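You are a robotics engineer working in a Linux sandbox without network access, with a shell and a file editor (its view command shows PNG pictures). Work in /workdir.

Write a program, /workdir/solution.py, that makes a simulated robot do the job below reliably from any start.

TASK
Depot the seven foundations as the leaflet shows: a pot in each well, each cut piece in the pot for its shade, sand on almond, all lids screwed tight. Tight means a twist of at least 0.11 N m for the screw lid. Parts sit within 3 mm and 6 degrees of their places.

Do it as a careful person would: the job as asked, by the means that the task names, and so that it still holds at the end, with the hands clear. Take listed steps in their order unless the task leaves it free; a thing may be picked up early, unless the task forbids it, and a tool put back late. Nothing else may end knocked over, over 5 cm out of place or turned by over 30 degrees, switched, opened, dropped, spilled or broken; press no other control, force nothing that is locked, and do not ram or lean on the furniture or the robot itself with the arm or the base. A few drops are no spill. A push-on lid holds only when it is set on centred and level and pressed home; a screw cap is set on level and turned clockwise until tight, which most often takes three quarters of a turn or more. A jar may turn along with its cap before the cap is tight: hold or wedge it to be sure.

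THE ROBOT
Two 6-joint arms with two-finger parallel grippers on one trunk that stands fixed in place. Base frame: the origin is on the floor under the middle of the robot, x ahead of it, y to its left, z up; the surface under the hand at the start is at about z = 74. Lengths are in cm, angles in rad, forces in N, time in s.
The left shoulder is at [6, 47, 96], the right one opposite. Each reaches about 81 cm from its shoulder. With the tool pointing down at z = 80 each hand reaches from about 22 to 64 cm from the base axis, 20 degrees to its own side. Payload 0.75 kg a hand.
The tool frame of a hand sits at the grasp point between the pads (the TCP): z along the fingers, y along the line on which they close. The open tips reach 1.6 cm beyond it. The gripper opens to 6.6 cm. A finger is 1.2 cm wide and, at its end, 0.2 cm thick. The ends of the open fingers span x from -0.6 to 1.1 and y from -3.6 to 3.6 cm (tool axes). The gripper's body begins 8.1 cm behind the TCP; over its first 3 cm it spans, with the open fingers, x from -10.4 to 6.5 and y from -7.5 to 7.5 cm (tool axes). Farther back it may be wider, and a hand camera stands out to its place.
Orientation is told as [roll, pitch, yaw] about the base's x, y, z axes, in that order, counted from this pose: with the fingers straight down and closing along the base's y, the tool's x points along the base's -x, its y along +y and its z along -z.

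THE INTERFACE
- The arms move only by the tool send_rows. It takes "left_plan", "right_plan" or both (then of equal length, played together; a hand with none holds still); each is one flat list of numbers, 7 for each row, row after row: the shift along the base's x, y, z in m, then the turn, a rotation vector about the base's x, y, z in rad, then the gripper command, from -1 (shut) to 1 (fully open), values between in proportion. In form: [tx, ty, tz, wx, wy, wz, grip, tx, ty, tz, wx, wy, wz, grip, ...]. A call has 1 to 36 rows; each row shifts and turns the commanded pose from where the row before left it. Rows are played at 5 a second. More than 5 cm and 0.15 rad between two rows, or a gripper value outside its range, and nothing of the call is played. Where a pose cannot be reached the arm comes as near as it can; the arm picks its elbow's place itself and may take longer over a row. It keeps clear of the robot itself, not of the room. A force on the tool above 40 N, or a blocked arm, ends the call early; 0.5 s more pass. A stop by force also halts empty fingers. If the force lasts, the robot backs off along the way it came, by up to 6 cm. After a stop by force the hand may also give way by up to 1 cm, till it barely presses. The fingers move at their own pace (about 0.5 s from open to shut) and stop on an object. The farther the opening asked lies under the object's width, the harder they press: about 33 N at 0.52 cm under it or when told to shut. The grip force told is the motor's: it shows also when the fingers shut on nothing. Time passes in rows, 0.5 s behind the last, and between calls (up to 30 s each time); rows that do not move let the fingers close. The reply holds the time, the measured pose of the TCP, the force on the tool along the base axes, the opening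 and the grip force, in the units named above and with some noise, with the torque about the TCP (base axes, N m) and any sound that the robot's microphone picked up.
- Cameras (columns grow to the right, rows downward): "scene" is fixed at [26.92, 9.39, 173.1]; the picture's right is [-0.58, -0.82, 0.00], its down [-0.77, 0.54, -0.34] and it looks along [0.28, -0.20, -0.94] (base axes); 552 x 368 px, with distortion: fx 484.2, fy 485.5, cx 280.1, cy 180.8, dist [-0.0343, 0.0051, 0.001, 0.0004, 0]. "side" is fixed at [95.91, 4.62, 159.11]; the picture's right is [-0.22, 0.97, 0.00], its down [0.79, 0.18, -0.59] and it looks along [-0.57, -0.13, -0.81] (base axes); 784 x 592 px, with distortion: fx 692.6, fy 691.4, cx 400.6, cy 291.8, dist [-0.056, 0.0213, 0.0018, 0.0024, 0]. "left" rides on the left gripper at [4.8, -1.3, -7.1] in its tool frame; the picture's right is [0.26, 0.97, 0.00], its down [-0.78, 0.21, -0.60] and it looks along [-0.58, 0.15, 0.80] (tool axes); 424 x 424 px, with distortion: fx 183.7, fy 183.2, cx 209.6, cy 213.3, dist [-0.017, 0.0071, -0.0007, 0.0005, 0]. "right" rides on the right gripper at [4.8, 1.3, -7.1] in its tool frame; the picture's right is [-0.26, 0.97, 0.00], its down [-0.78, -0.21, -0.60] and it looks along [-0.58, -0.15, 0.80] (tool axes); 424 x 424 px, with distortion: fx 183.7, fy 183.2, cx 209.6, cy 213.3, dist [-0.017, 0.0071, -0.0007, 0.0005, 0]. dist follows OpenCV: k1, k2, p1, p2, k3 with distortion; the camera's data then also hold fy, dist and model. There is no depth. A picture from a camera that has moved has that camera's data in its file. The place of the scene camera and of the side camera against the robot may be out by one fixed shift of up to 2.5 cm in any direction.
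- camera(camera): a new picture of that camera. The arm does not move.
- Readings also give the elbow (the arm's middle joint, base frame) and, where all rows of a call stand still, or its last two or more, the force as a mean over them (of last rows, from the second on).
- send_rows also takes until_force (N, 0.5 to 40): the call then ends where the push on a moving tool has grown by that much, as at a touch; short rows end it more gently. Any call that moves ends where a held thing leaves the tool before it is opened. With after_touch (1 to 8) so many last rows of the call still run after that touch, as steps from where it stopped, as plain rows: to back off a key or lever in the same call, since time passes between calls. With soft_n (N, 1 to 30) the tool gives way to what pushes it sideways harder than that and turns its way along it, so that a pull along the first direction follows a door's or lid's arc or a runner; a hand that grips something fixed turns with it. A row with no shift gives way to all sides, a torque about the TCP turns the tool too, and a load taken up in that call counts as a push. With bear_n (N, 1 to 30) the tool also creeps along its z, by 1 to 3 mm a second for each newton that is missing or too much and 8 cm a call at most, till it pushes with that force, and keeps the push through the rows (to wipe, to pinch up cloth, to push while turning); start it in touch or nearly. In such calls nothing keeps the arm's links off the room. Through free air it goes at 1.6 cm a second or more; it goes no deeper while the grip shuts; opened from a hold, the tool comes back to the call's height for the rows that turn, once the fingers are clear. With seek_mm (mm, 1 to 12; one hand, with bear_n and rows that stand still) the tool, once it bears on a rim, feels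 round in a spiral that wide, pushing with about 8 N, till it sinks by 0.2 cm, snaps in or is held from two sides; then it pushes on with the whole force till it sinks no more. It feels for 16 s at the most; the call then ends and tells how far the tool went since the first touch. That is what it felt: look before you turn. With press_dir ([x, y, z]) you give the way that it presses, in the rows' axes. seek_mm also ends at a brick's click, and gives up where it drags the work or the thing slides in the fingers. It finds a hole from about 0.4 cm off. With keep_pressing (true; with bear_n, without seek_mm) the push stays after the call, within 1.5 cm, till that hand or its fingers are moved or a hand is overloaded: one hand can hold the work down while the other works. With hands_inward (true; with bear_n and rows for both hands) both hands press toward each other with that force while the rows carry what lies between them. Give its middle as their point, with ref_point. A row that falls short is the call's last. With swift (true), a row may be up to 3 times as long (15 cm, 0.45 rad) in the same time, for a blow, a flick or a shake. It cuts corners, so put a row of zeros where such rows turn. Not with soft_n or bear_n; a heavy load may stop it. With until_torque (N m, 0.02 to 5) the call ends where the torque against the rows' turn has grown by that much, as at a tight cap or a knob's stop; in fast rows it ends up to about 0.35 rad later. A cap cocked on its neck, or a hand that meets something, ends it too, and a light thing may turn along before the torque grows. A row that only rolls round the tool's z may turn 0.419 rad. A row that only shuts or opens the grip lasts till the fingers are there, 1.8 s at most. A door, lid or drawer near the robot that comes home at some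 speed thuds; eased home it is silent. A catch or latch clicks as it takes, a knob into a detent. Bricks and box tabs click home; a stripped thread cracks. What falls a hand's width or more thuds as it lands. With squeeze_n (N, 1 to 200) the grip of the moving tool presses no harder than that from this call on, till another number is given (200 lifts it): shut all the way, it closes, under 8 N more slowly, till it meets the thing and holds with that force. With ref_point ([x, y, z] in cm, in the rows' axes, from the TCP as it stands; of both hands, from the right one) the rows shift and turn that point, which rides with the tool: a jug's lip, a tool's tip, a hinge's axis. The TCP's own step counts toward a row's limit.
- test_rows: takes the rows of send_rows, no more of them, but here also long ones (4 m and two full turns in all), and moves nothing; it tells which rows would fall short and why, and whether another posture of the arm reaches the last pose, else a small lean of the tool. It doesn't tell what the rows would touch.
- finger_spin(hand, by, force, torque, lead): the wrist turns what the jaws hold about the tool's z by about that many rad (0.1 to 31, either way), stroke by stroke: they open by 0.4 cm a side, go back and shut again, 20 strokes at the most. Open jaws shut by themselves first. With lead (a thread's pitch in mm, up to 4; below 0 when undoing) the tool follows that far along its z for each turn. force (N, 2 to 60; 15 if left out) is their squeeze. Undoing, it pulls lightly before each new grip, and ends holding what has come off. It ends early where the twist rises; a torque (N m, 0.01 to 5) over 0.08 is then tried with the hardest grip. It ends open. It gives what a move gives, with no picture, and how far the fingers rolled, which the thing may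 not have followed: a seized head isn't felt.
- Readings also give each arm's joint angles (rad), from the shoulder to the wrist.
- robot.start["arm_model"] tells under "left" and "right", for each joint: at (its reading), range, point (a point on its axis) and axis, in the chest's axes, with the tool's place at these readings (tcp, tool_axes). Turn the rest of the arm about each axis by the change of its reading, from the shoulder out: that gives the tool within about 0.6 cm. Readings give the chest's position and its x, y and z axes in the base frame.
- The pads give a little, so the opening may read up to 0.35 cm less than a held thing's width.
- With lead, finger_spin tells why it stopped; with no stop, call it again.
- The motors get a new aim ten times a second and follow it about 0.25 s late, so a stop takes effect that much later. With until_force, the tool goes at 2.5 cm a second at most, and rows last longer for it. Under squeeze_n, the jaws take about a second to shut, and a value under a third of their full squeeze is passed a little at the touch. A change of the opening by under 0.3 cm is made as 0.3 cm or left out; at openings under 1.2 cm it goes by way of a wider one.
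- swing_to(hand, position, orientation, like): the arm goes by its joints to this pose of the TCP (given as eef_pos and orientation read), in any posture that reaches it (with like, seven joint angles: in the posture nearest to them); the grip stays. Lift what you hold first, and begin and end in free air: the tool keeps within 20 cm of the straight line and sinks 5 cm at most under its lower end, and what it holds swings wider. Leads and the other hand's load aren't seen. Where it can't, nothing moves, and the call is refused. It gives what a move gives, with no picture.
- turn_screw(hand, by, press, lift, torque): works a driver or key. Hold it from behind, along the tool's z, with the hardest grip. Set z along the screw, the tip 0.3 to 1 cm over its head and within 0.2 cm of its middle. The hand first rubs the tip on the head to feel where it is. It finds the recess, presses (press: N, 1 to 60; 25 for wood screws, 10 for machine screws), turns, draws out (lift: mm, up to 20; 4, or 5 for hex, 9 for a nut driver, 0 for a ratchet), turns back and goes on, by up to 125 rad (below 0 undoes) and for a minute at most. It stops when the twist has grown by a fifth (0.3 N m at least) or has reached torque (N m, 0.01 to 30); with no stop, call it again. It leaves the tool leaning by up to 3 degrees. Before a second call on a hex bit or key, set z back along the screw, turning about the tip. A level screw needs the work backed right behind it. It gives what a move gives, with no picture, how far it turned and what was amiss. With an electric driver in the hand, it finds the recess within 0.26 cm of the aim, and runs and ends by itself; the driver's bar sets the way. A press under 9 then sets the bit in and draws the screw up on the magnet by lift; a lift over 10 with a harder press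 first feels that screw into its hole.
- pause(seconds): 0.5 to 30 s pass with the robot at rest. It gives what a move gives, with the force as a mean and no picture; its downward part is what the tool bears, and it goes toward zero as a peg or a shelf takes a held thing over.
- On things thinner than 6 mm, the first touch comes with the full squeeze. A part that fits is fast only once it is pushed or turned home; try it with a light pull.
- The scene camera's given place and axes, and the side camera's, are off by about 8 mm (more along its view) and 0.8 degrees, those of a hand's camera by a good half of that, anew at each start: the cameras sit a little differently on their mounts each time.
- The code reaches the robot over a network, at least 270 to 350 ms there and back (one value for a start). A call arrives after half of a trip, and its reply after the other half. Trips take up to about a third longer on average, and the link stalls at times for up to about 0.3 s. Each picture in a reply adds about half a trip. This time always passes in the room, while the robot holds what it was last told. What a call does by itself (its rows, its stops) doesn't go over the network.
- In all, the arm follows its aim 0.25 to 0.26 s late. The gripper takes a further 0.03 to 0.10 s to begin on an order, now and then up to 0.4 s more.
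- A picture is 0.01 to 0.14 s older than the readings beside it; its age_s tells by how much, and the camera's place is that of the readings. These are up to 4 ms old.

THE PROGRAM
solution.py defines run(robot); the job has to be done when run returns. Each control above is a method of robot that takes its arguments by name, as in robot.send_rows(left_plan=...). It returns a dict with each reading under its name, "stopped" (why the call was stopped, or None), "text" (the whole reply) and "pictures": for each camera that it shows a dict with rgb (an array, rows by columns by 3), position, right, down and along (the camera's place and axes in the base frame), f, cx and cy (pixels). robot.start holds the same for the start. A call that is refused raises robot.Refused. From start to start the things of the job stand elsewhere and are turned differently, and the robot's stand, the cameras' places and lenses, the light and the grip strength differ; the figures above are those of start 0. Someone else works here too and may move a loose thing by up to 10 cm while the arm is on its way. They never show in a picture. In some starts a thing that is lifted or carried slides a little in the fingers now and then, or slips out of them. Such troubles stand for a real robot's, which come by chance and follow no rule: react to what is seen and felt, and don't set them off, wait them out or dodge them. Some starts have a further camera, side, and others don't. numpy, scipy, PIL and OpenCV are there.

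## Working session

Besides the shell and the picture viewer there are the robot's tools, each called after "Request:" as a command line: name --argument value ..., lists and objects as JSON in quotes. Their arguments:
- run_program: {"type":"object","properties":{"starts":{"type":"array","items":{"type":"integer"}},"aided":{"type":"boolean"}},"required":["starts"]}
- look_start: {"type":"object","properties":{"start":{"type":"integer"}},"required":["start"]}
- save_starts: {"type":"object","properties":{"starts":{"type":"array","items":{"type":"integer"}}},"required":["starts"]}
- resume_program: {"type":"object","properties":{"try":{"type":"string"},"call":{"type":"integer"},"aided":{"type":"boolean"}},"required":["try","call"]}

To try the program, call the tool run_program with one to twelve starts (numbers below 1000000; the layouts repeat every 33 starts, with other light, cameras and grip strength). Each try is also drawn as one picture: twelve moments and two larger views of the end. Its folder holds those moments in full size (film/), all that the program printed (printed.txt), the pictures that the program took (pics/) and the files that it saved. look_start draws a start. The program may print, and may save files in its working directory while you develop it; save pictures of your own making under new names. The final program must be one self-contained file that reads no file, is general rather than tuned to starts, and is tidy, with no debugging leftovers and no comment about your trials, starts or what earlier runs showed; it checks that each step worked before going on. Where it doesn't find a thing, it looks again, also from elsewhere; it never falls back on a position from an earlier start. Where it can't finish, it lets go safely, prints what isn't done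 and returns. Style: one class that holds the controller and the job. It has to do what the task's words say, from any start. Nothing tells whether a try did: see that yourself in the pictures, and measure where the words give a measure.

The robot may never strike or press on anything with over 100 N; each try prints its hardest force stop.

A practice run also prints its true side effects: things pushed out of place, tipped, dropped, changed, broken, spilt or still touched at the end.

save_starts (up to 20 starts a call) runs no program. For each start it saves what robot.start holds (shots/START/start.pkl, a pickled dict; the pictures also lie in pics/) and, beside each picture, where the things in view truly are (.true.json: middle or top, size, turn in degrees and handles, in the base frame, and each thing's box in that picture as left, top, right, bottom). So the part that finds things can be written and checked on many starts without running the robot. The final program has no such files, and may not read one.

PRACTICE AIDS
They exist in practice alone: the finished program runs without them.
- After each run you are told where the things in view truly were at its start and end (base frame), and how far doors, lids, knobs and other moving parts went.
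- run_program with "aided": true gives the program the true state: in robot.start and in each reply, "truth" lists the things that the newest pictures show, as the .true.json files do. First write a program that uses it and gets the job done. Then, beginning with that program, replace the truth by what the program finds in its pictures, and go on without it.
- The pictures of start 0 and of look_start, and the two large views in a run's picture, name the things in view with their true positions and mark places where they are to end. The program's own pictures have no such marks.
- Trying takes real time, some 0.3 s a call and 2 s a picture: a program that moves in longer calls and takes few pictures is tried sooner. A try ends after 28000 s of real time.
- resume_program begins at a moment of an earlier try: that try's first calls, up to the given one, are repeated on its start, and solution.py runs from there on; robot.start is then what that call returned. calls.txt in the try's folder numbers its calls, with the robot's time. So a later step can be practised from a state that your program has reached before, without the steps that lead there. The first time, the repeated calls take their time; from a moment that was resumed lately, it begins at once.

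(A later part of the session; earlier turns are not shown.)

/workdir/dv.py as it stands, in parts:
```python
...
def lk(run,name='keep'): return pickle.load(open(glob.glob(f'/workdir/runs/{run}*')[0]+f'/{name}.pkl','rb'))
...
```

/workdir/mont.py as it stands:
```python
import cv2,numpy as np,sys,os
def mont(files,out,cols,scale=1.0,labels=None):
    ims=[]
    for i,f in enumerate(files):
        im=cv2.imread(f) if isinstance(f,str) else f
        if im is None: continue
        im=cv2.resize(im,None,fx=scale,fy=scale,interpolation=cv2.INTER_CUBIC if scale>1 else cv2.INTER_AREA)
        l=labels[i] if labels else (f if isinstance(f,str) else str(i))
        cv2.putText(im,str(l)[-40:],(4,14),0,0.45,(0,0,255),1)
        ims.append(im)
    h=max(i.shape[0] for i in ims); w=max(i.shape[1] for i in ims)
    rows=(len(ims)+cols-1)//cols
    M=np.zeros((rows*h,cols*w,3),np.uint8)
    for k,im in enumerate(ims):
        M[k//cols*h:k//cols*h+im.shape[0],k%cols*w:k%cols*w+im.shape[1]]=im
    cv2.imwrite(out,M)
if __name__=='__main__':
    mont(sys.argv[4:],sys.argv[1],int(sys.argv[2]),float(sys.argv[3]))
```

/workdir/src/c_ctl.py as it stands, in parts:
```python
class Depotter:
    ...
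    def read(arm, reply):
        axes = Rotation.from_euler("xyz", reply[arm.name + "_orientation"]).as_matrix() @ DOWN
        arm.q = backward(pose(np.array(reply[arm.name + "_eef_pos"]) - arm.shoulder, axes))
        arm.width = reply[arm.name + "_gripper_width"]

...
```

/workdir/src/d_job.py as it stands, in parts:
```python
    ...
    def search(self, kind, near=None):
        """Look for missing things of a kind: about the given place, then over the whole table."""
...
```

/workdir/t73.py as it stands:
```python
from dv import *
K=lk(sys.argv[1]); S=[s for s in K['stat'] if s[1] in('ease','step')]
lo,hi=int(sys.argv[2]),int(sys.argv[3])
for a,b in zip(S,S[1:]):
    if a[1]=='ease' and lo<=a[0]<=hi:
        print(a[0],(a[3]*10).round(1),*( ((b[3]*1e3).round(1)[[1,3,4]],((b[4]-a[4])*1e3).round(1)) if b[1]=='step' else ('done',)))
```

```bash
cd /workdir; python - <<'E'
import re,numpy as np
for s in (104,108,110,113):
    t=open(f'runs/029_start{s}/out.txt').read()
    for blk in t.split('== checkpoint lid')[1:]:
        w=blk.split()[0]; st=re.search(r'strokes (\w)\w+ (\d+) ([\d.]+)',blk); half=float(st[3]); out=[]
        rows=re.findall(r'^      ([\d.]+):([\d.]+) \[[^\]]*\] \[([^\]]*)\] \[([^\]]*)\] ([\d.]+)',blk,re.M)
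        for i,(a,tw,e,f,wd) in enumerate(rows):
            a=float(a); e=np.array(e.split(),float)*10
            if abs(a/(2*half)-round(a/(2*half)))<0.02 or i==len(rows)-1: out.append(f'{a:.1f}:{e[0]:.1f},{e[1]:.1f},{e[2]:.1f}')
        Z=[float(r[2].split()[2])*10 for r in rows]
        print(s,int(round(2.5-int(w)/6.3)),st[1],st[2],st[3],' '.join(out),'zmax %.1f'%max(Z),'tw',rows[-1][1],'STOP' if 'STOPPED' in blk else '')
E
python t73.py 029_start108 356 425 2>/dev/null | head -0; python - <<'E'
import sys; sys.path.insert(0,'/workdir')
from dv import *
K=lk('029_start108'); S=[s for s in K['stat'] if s[1]=='ease' and 713<=s[0]<=783]; q0=S[0][4]
for s in S[::3]: print(s[0],(s[3]*10).round(1),((s[4]-q0)*1e3).round(0),round(s[5]*1e3,1))
E
```

```text
104 0 l 3 1.35 2.7:1.0,-1.9,2.2 5.4:1.7,-2.5,0.4 6.5:2.6,-1.1,0.7 zmax 2.2 tw 0.24 
104 1 r 21 0.9 1.8:1.5,1.0,-0.0 3.6:-0.6,1.1,0.0 5.4:0.9,0.8,1.4 6.3:0.8,1.3,1.0 zmax 1.5 tw 0.25 
104 2 r 0 1.8 3.6:1.3,0.3,-0.7 6.5:1.7,0.0,1.0 zmax 1.0 tw 0.39 
104 3 r 0 1.8 3.6:2.5,0.9,-0.7 6.2:3.1,1.9,0.1 zmax 0.2 tw 0.28 
104 4 r 0 1.8 3.6:2.2,-0.1,-0.8 6.3:0.5,1.7,-0.1 zmax 0.5 tw 0.28 
104 5 r 0 1.8 3.6:1.3,1.4,0.1 6.3:0.2,1.6,-0.6 zmax 0.2 tw 0.27 
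108 1 l 9 0.9 1.8:-1.3,-0.4,-0.5 3.6:0.1,-1.0,0.5 5.4:-0.9,-0.3,-0.1 6.5:0.8,-0.9,0.5 zmax 1.0 tw 0.35 
108 2 r 15 0.9 1.8:0.4,0.2,-1.6 3.6:-0.1,0.1,-0.5 5.4:-0.5,0.4,-0.4 6.5:-1.3,0.2,-0.9 zmax -0.2 tw 0.40 
108 3 r 0 1.8 3.6:1.4,-0.2,0.0 6.3:0.6,0.2,-0.9 zmax 0.3 tw 0.26 
108 4 r 0 1.8 3.6:1.7,0.5,0.4 6.3:1.4,-0.3,-0.2 zmax 0.6 tw 0.27 
108 5 r 0 1.8 3.6:0.5,-0.8,-0.0 6.5:1.9,-0.2,0.6 zmax 1.2 tw 0.24 
110 0 l 0 1.8 3.6:0.6,0.0,-0.8 6.3:0.1,-0.2,0.4 zmax 0.7 tw 0.24 
110 1 l 6 0.9 1.8:-0.5,-0.1,-0.4 3.6:0.2,0.0,-0.3 5.4:3.2,-2.1,9.4 7.2:19.2,-5.4,3.8 9.0:17.6,0.6,1.0 zmax 9.4 tw 0.01 
110 2 r 15 0.9 1.8:0.4,0.7,-0.0 3.6:0.6,-0.1,0.8 5.4:1.0,-0.2,-1.3 6.5:-0.5,-0.5,0.1 zmax 0.8 tw 0.25 
110 3 r 0 1.8 3.6:1.1,3.3,0.3 6.5:1.4,1.4,-0.6 zmax 1.2 tw 0.39 
110 4 r 0 1.8 3.6:-0.9,3.0,1.3 6.3:-2.1,3.2,0.0 zmax 1.3 tw 0.26 
110 5 r 0 1.8 3.6:1.1,1.7,-0.7 6.5:1.6,1.6,-0.6 zmax 0.0 tw 0.48 
113 0 l 0 1.8 3.6:2.5,1.1,1.2 6.5:1.2,-0.2,-1.1 zmax 1.2 tw 0.41 
113 1 l 6 0.9 1.8:1.1,-1.7,0.4 3.6:1.1,-0.5,0.9 5.4:1.5,-1.4,0.7 6.8:1.6,-0.9,-1.0 zmax 1.0 tw 0.34 
113 2 r 15 0.9 1.8:1.1,1.2,-0.6 3.6:0.4,0.7,1.0 5.4:1.0,0.8,0.8 6.5:0.5,1.0,-0.5 zmax 1.1 tw 0.24 
113 3 r 0 1.8 3.6:1.3,-0.0,-0.7 6.5:2.3,-0.0,-1.1 zmax 0.5 tw 0.46 
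113 4 r 0 1.8 3.6:0.9,0.2,-0.1 6.5:0.1,0.2,-0.2 zmax 0.0 tw 0.44 
113 5 r 0 1.8 3.6:0.5,1.1,0.9 6.5:1.0,0.6,-0.7 zmax 0.9 tw 0.43 
713 [ 0.1 -0.9 -2.6] [0. 0. 0. 0. 0. 0.] 9.2
716 [-0.4 -0.4 -3.6] [  1.  -1.  -3. -11.   8.   3.] 11.4
719 [-0.3 -0.9 -3.9] [  2.  -1.  -4. -11.  10.   5.] 14.6
722 [ 0.  -0.4 -3.5] [  1.  -1.  -5.  -4.  12. -13.] 16.7
725 [-0.  -0.9 -3.4] [  0.  -0.  -7.   6.  13. -23.] 18.7
728 [-0.6  0.6 -3.2] [  1.   0.  -7. -19.  17.   1.] 20.2
731 [ 1.  -0.4 -1.5] [  1.   3.  -7.   8.  16. -12.] 20.3
734 [ 0.8 -0.1 -1.5] [ 2.  3. -6. -4. 16. -9.] 21.0
737 [-0.4  0.  -1.8] [  1.   4.  -7. -14.  13.  -1.] 20.2
740 [-0.3 -0.  -1.5] [  2.   5.  -9. -14.  16.   2.] 20.9
743 [ 0.8 -0.3 -0.8] [  2.   5.  -8.  -4.  16. -12.] 21.2
746 [ 0.5  0.  -1.1] [  1.   5.  -8.  -2.  17. -14.] 21.8
749 [-1.3 -0.1 -1.6] [ -0.   5.  -9. -14.  11. -12.] 21.4
752 [-0.4 -0.4 -1.2] [  1.   6.  -8. -10.  11.  -2.] 21.2
755 [ 1.3 -0.2 -0.3] [  1.   6.  -7.   4.  16. -11.] 21.6
758 [-0.1 -0.1 -1.1] [  2.   5.  -6. -19.  12.   7.] 22.6
761 [0.3 0.5 0. ] [  1.   7.  -8. -11.  15.   0.] 21.0
764 [-0.4  0.1 -0.5] [  1.   7.  -9. -17.  14.   5.] 20.9
768 [ 0.3 -0.3 -0.1] [ 1.  7. -7. -2.  9. -1.] 21.7
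771 [0.2 0.3 0.3] [  2.   8.  -8. -12.  13.   7.] 20.6
774 [ 0.3 -0.3 -1.2] [ 2.  5. -6. -6. 11. -4.] 11.0
777 [-1.2  0.7 -1.9] [  2.   4.  -8. -27.  14.  15.] 11.7
780 [-0.1 -0.7 -1.8] [  1.   4.  -8.  -2.  12. -10.] 11.8
```

```bash
cd /workdir && ls && wc -l src/*.py
```

```text
all_truth.pkl
ba.pkl
ba2.pkl
cache.py
cam.py
dv.py
e10.py
e11.py
e12.py
e13.py
e14.py
e15.py
e16.py
e17.py
e18.py
e19.py
e2.py
e3.py
e4.py
e5.py
e6.py
e7.py
e8.py
e9.py
ed.py
edge.py
exbase.py
fix.py
kin.py
lay.pkl
lids.pkl
lidsights.pkl
mk.sh
mock.py
mont.py
mount.pkl
mounts.pkl
pics
plot.py
pots.pkl
rows.pkl
runs
shots
solution.py
src
src_bak1
src_bak2
src_bak3
start0
summ.py
t1.py
t10.py
t11.py
t12.py
t13.py
t14.py
t15.py
t16.py
t17.py
t18.py
t19.py
t2.py
t20.py
t21.py
t22.py
t23.py
t24.py
t25.py
t26.py
t27.py
t28.py
t29.py
t3.py
t30.py
t31.py
t32.py
t33.py
t34.py
t35.py
t36.py
t37.py
t38.py
t39.py
t4.py
t40.py
t41.py
t42.py
t43.py
t44.py
t45.py
t46.py
t47.py
t48.py
t49.py
t5.py
t50.py
t51.py
t52.py
t53.py
t54.py
t55.py
t56.py
t57.py
t58.py
t59.py
t6.py
t60.py
t61.py
t62.py
t63.py
t64.py
t65.py
t66.py
t67.py
t68.py
t69.py
t7.py
t70.py
t71.py
t72.py
t73.py
t74.py
t75.py
t76.py
t77.py
t78.py
t8.py
t9.py
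tl.py
tr.py
tt.py
up.py
v
  403 src/a_geo.py
  270 src/b_obj.py
  352 src/c_ctl.py
  479 src/d_job.py
   43 src/z_rec.py
 1547 total
```

```bash
cd /workdir && cat src/c_ctl.py
```

```text
class Depotter:
    """Controls both arms and does the job."""

    def __init__(self, robot):
        self.robot = robot
        self.arms = [self.make_arm(name) for name in ("left", "right")]
        self.left, self.right = self.arms
        self.active = self.left
        self.things = [Record(kind=kind, pose=pose((STICK_X, y, PIECE_Z)), loose=True) for y, kind in zip(STICK_Y, PIECES)]
        self.wells = [Record(pose=pose((0, y, PALETTE_Z - WELL_DEPTH)), pot=None, pieces=[], lid=None, turned=0.0, tight=False)
                      for y in WELL_Y]
        self.failed_grips = []

    # ------------------------------------------------------------ arm model

    def make_arm(self, name):
        start = self.robot.start
        shoulder = np.array(start["arm_model"][name]["point"][1]) + start["chest position"]
        arm = Record(name=name, shoulder=shoulder, base=pose(shoulder), grip=OPEN, held=None, parked=False,
                     mount=pose(MOUNT[name][:3], turn(MOUNT[name][3:])), errors=np.zeros(24),
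                     error_covariance=np.diag(np.r_[ARM_ERROR, LOCAL_ERROR] ** 2),
                     lag=np.r_[np.zeros(6), SAG, FRICTION_BAND, np.zeros(6)], balance=np.ones(3, np.float32),
                     lag_covariance=np.diag(np.r_[AIM_DOUBT, SAG_DOUBT, 0.3 * FRICTION_BAND, [0.003] * 6] ** 2))
        self.read(arm, start)
        arm.aim = forward(arm.q - self.lag_terms(arm.q, np.zeros(6)) @ arm.lag[6:])
        return arm

    @staticmethod
    def read(arm, reply):
        axes = Rotation.from_euler("xyz", reply[arm.name + "_orientation"]).as_matrix() @ DOWN
        arm.q = backward(pose(np.array(reply[arm.name + "_eef_pos"]) - arm.shoulder, axes))
        arm.width = reply[arm.name + "_gripper_width"]

    @staticmethod
    def tool(arm, q=None, errors=None):
        """True pose of the tool.  The errors are joint offsets and twists of the shoulder, the hand and the result."""
        offsets, shoulder, hand, local = (arm.errors if errors is None else errors).reshape(4, 6)
        return nudge(nudge(arm.base, shoulder) @ forward((arm.q if q is None else q) + offsets) @ nudge(np.eye(4), hand), local)

    @staticmethod
    def joints(arm, tool):
        offsets, shoulder, hand, local = arm.errors.reshape(4, 6)
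        return backward(inv(nudge(arm.base, shoulder)) @ nudge(tool, -local) @ inv(nudge(np.eye(4), hand))) - offsets

    @staticmethod
    def from_platform(arm, q):
        """Distance of the hand from the robot's shelf, as it is read and as it truly is."""
        hands = [carry(forward(angles), OPEN_HAND) + arm.shoulder for angles in (q, q + arm.errors[:6])]
        return above_block(np.concatenate(hands), PLATFORM, PLATFORM_Z).min()

    def reaches(self, arm, tool, reach=REACH):
        if norm(wrist_of(tool) - arm.base[:3, 3] - arm.errors[6:9]) > reach + 1.5:
            return False
        q = self.joints(arm, tool)
        return bool(norm(wrist_of(forward(q))) < reach and (q > JOINT_LOW).all() and (q < JOINT_HIGH).all()
                    and self.from_platform(arm, q) > 0.8)

    # ------------------------------------------------------------ motion

    @staticmethod
    def lag_terms(q, side):
        """How sag under the hand's weight, friction and drift add to each commanded joint angle."""
        heights = [carry(forward(q + step), -10 * Z)[2] for step in np.r_[np.zeros((1, 6)), 1e-4 * np.eye(6)]]
        return np.c_[np.diag((heights[0] - np.array(heights[1:])) / 1e-4), -np.diag(side), np.eye(6)]

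    def learn_lag(self, arm, start, side):
        """Update the lag model, whose first part corrects the known aim, from where the joints came to rest."""
        moved = arm.q - start
        side = np.where((side == 0) & (np.abs(moved) > 0.002), np.sign(moved), side)
        aimed = backward(arm.aim)
        by_aim = inv(jacobian(forward, aimed))
        by_aim[:, 3:] = by_aim[:, 3:] @ arm.aim[:3, :3]
        terms = np.c_[by_aim, self.lag_terms(arm.q, side)][side != 0]
        arm.lag_covariance[18:, 18:] += np.eye(6) * (0.003 ** 2 * norm(moved) + 0.0002 ** 2)
        weight = inv(terms @ arm.lag_covariance @ terms.T + 0.002 ** 2 * np.eye(len(terms)))
        surprise = (arm.q - aimed)[side != 0] - terms @ arm.lag
        self.robot.stat("lag", arm.name, surprise @ weight @ surprise, side, surprise, norm(moved))  #DBG
        if surprise @ weight @ surprise > 100:
            print("      SHORT", surprise, side, "call", self.robot.n)  #DBG
            self.lose_aim(arm)
            return
        gain = arm.lag_covariance @ terms.T @ weight
        arm.lag = arm.lag + gain @ surprise
        arm.lag_covariance = arm.lag_covariance - gain @ terms @ arm.lag_covariance
        arm.aim = shifted(arm.aim, arm.lag[:3]) @ pose(rotation=turn(arm.lag[3:6]))
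        arm.lag[:6] = 0

    @staticmethod
    def lose_aim(arm):
        """After a stop, or a move that fell short, the robot goes on from about where it is."""
        arm.aim = forward(arm.q)
        arm.lag_covariance[:6, :6] += np.diag((2 * AIM_DOUBT) ** 2)

    def play(self, arm, path, width=None, hold=0, then=None, free=True, lead=True, **options):
        """Follow a list of joint vectors, leading each joint by its lag, and stand for hold rows.

        The fingers go to width on the way and to then at the end.  Free tells that the hand touches nothing.
        """
        arm.grip = arm.grip if width is None else min(width, OPEN)
        start, here, side, rows = arm.q, arm.q, np.zeros(6), []
        before = self.tool(arm)
        for q in path:
            moving = np.abs(q - here) > 0.0007
            side, here = (np.where(moving, np.sign(q - here), side), np.where(moving, q, here)) if lead else (side, q)
            step = twist_between(arm.aim, forward(here - self.lag_terms(here, side) @ arm.lag[6:]))
            count = int(max(norm(step[:3]) / 4.8, norm(step[3:]) / 0.145)) + 1
            row = np.round(step / count / ROW_UNITS, 4)
            rows += [[*row, 2 * arm.grip / OPEN - 1]] * count
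            arm.aim = nudge(arm.aim, count * row * ROW_UNITS)
        arm.grip = arm.grip if then is None else min(then, OPEN)
        rows += [[0] * 6 + [2 * arm.grip / OPEN - 1]] * max(hold, not rows)
        for first in range(0, len(rows), 36):
            plan = [float(value) for row in rows[first:first + 36] for value in row]
            arm.reply = self.robot.send_rows(**{arm.name + "_plan": plan}, **options)
            if arm.reply["stopped"]:
                break
        self.read(arm, arm.reply)
        self.forget_local_error(arm, twist_between(before, self.tool(arm)))
        stop = arm.reply["stopped"] or ""
        if stop:
            print("      STOPPED", stop[:150], arm.width, "call", self.robot.n)  #DBG
            self.lose_aim(arm)
        elif free and hold:
            self.learn_lag(arm, start, side)
        if arm.held and (stop or arm.width < arm.held.kind.width - 0.6):
            raise Lost(arm.held)
        if stop and "until_torque" not in options:
            raise Lost(None)

    @staticmethod
    def forget_local_error(arm, travel):
        keep = np.r_[np.ones(18), np.full(6, np.exp(-norm(travel[:3]) / 15 - norm(travel[3:]) / 1.0))]
        arm.errors = arm.errors * keep
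        arm.error_covariance = arm.error_covariance * np.outer(keep, keep)
        arm.error_covariance[18:, 18:] += np.diag(LOCAL_ERROR ** 2 * (1 - keep[18:] ** 2))

    @staticmethod
    def fractions(twist, step, ease):
        """Stations along a stretch, closer together toward its end if it is to be eased."""
        length = max(norm(twist[:3]) / step, norm(twist[3:]) / (0.035 * step))
        stations = np.linspace(0, 1, int(length * (1.6 if ease else 1)) + 2)[1:]
        return np.sin(stations * np.pi / 2) if ease else stations

    def line(self, arm, targets, step=2.0, start=None):
        """Joint path along straight lines through the target poses."""
        path, start = [], self.tool(arm) if start is None else start
        for index, target in enumerate(targets):
            twist = twist_between(start, target)
            if norm(twist) < 1e-6:
                continue
            path += [self.joints(arm, nudge(start, part * twist))
                     for part in self.fractions(twist, step, index == len(targets) - 1)]
            start = target
        return path

    def sweep(self, arm, start, end, step=3.6):
        """Joint path between two poses on which the wrist goes straight."""
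        first, last = self.joints(arm, start), self.joints(arm, end)
        wrists = wrist_of(forward(first)), wrist_of(forward(last))
        size = np.r_[wrists[1] - wrists[0], np.abs(last - first)[3:].max(), 0, 0]
        return [np.r_[arm_angles(wrists[0] + part * size[:3]), (first + part * (last - first))[3:]]
                for part in self.fractions(size, step, True)]

    def move(self, arm, *targets, step=2.0, **options):
        self.play(arm, self.line(arm, targets, step), **options)

    def settle(self, arm, target, level, height, angle, tries=6, free=True):
        """Bring the fingertips to the target within the given limits, moving as few joints as will do."""
        limits = np.array([level, level, height, angle, angle, angle])
        for _ in range(tries):
            error = twist_between(self.tool(arm) @ pose(TIP), target @ pose(TIP)) / limits
            if np.abs(error).max() < 1:
                return True
            effect = jacobian(lambda q: self.tool(arm, q) @ pose(TIP), arm.q) / limits[:, None]
            for joints in ([3, 4, 5], [2, 3, 4, 5], [0, 2, 3, 4, 5], [0, 1, 2, 3, 4, 5]):
                step = np.linalg.lstsq(effect[:, joints], error, rcond=None)[0]
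                if np.abs(effect[:, joints] @ step - error).max() < 0.7:
                    break
            self.robot.stat("settle", arm.name, error * limits, joints)  #DBG
            self.play(arm, [arm.q + np.eye(6)[:, joints] @ step], hold=2, free=free)
        return False

    def ease(self, arm, goal, level, height, check=None, tries=70):
        """Let the joints creep till the held thing's foot is at the goal, sinking only while it is well centred.

        The wrist centres it and the shoulder, pushed a little harder each time, sets its height.  Once it is
        there, check may measure anew.  Returns the joints at which the arm then rests, or None.
        """
        rest, push = arm.q.copy(), 0.0

        def miss():
            return goal - self.held_pose(arm)[:3, 3]

        def arrived():
            return norm(miss()[:2]) < level and abs(miss()[2]) < height

        for count in range(tries):
            self.robot.stat("ease", arm.name, miss(), arm.q, push)  #DBG
            if arrived() and check and count >= 8:
                check()
            if arrived() and count >= (8 if check else 2):
                return rest
            if norm(miss()) > 1:
                break
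            effect = jacobian(lambda q: self.tool(arm, q) @ arm.hold, arm.q)
            step, sink = np.linalg.solve(effect[:2, 3:5], miss()[:2]), miss()[2] / effect[2, 1]
            wanted = abs(miss()[2]) > height / 2 and (miss()[2] > 0 or norm(miss()[:2]) < max(1.3 * level, -miss()[2] - 0.2))
            if wanted:
                push = np.sign(sink) * (max(np.sign(sink) * push, 0.6 * arm.lag[13]) + 0.0002 + 0.12 * abs(sink))
            rest[3:5] += 0.25 * step
            self.play(arm, [rest + np.r_[0, push if wanted else push / 2, 0, 0.6 * step, 0]], free=False, lead=False)
            push, rest[1] = push - (arm.q[1] - rest[1]), arm.q[1]
        return None

    def room(self, points, ignore=()):
        """Least distance of the points from everything that stands on the table."""
        gaps = [above_block(points, RACK, RACK_Z), from_leaflet(points)]
        gaps += [above_post(points, np.array([STICK_X, y]), STICK_RADIUS, STICK_Z) for y in STICK_Y]
        gaps += [from_thing(points, thing.kind, thing.pose) for thing in self.things
                 if not any(thing is other for other in ignore)]
        return float(np.min(gaps))

    @staticmethod
    def headroom(points):
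        """Least height of the points above the table, the mat and the palette."""
        return float(np.min([points[:, 2] - TABLE_Z, above_block(points, MAT, MAT_Z),
                             above_block(points, np.add(PALETTE, (-0.7, 0.7, -0.7, 0.7)), PALETTE_Z)]))

    def load_points(self, arm):
        points = hand_points(arm.width)
        return np.r_[points, hull_of(arm.held.kind, arm.hold)] if arm.held else points

    def travel(self, arm, target, **options):
        """Go to a pose in free air by the lowest way that clears everything."""
        start, points = self.tool(arm), self.load_points(arm)

        def clearance(q):
            swept = carry(self.tool(arm, q), points)
            return min(self.room(swept, [arm.held]), self.headroom(swept), self.from_platform(arm, q))

        at_ends = min(clearance(arm.q), clearance(self.joints(arm, target)))
        for rise in (0, 2, 4, 6, 8, 11, 14):
            height = min(start[2, 3], target[2, 3]) + rise
            first, last = (self.within_reach(arm, shifted(end, max(height - end[2, 3], 0) * Z)) for end in (start, target))
            if all(clearance(q) > min(1.5, at_ends + rise / 2 - 0.1) for q in self.sweep(arm, first, last, 1.5)):
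                break
        path = self.line(arm, [first]) + self.sweep(arm, first, last) + self.line(arm, [target], start=last)
        self.play(arm, path, **{"hold": 2, **options})

    def within_reach(self, arm, tool):
        """The pose, drawn toward the shoulder if it lies too far out."""
        outward = wrist_of(tool) - arm.base[:3, 3] - arm.errors[6:9]
        return shifted(tool, -outward * max(1 - (REACH + 0.5) / norm(outward), 0) * (1, 1, 0))

    # ------------------------------------------------------------ calibration

    def picture(self, name):
        return make_view(self.robot.camera(camera=name)["pictures"][name])

    def hand_view(self, arm, view=None, q=None):
        """The hand camera's picture at its pose in the work frame, with the fingers masked."""
        view = view or self.picture(arm.name)
        view = hide(altered(view, pose=arm.mount, rgb=view.rgb * arm.balance), finger_hulls(arm.width), 2)
        return altered(view, pose=self.tool(arm, q) @ arm.mount)

    def doubt(self, arm, q=None):
        """How the tool's pose depends on the arm's errors, and its covariance."""
        sensitivity = jacobian(lambda errors: self.tool(arm, q, errors), arm.errors)
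        return sensitivity, sensitivity @ arm.error_covariance @ sensitivity.T

    def correct(self, arm, fit, q=None, slack=spread(0.01, 0.0005)):
        """Update the arm's errors from the fit, about the TCP, of a body whose place is known."""
        sensitivity, covariance = self.doubt(arm, q)
        noise = inv(fit.information + inv(spread(10.0, 1.0)))
        gain = arm.error_covariance @ sensitivity.T @ inv(covariance + noise + slack)
        arm.errors = arm.errors - gain @ noise @ fit.evidence
        arm.error_covariance = arm.error_covariance - gain @ sensitivity @ arm.error_covariance

    def register(self, arm, view, q=None, search=False):
        """Correct the arm's model by where the view shows the fixture.  Returns the corrected view."""
        covariance, pivot = self.doubt(arm, q)[1], self.tool(arm, q)[:3, 3]
        if search:
            found = search_fixture(view, np.zeros(2), 9, np.radians([-6, -3, 0, 3, 6]), np.radians([-4, 0, 4]))
            fit = fit_edges([view], fixture_edges, found.pose, spread(2.0, 0.08), (2, 1.5), pivot)
            fit.evidence = fit.information @ twist_between(pose(pivot), fit.pose @ pose(pivot))
        else:
            bare = hide(view, [hull_of(thing.kind, self.tool(arm) @ arm.hold if thing is arm.held else thing.pose)
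                               for thing in self.things])
            doubt = 25 * np.sqrt(np.trace(covariance[:3, :3])) + 200 * np.sqrt(np.trace(covariance[3:, 3:]))
            reaches = [reach for reach in (10, 7, 5, 4) if reach < 2 * doubt] + [3, 2, 1.5]
            fit = fit_edges([bare], fixture_edges, np.eye(4), 4 * covariance, reaches, pivot)
        view.fit = fit  #DBG
        if fit.matched >= (150 if search else 30) and fit.share >= (0.6 if search else 0.45):
            self.correct(arm, fit, q)
        return altered(view, pose=self.tool(arm, q) @ arm.mount)

    def look(self, arm):
        return self.register(arm, self.hand_view(arm))

    def find_fixture(self):
        """Set the work frame from a fixed camera."""
        for name in ("scene", "side"):
            if name in self.robot.start["pictures"]:
                view = self.picture(name)
                fit = search_fixture(view, np.array([48.0, 0.0]), 28, np.radians(np.arange(-45, 46, 3)), [0])
                if fit.share > 0.4:
                    yaw = np.arctan2(fit.pose[1, 0], fit.pose[0, 0])
                    work = pose(carry(fit.pose, PALETTE_Z * Z) * (1, 1, 0), turn(yaw * Z))
                    for arm in self.arms:
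                        arm.base = inv(work) @ pose(arm.shoulder)
                    return altered(view, pose=inv(fit.pose) @ view.pose)

    def park(self, arm):
        if not arm.parked:
            self.travel(arm, arm.base @ pose((28, 0, 2), DOWN), hold=0)
            arm.parked = True

    def take_turn(self, arm):
        """Clear the table for this arm."""
        self.park(self.right if arm is self.left else self.left)
        self.active, arm.parked = arm, False

    def survey_poses(self, arm):
        """Poses from which the hand camera sees the fixture and this arm's half of the table."""
        side = 1 if arm is self.left else -1
        for x, y, z, yaw, lean in ((-13, 9, 93, 0, 0), (-17, 8, 90, -45, 10), (-8, 12, 88, -80, 10), (-4, 22, 92, -90, 0),
                                   (-19, 27, 93, -15, 0), (-4, 29, 93, -15, 0), (8, 27, 94, -20, 15), (-3, 12, 86, -10, 15)):
            options = (pose((x - back, side * (y + back), z), pointing(np.radians(side * yaw), np.radians(lean)))
                       for back in range(15))
            yield next(tool for tool in options if self.reaches(arm, tool))

    def calibrate(self, arm):
        """Tour the survey poses; find the camera's mount from the fingers and the arm's errors from the fixture."""
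        self.take_turn(arm)
        shots = []
        for target in self.survey_poses(arm):
            self.play(arm, self.sweep(arm, self.tool(arm), target), width=OPEN, hold=3)
            shots.append((self.picture(arm.name), arm.q))
        backdrop = np.percentile([view.grey for view, _ in shots], 75, axis=0).astype(np.float32)
        fingers = fit_edges([altered(shots[0][0], pose=arm.mount, grey=backdrop)], lambda eye: finger_edges(OPEN),
                            np.eye(4), spread(0.4, 0.005), (18, 14, 10, 6, 4, 3, 2, 2), arm.mount[:3, 3], least=6)
        arm.mount = inv(fingers.pose) @ arm.mount
        print(arm.name, "fingers", fingers.matched, round(fingers.share, 2), end=" | ")  #DBG
        for index, (view, q) in enumerate(shots):
            self.forget_local_error(arm, np.full(6, 100.0))
            view = self.register(arm, self.hand_view(arm, view, q), q, search=index < 3)
            print(view.fit.matched, round(view.fit.share, 2), end="; " if index < 7 else "\n")  #DBG
        self.forget_local_error(arm, np.full(6, 100.0))
        arm.balance = white_balance([self.hand_view(arm, view, q) for view, q in shots])
        return [self.hand_view(arm, view, q) for view, q in shots]
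```

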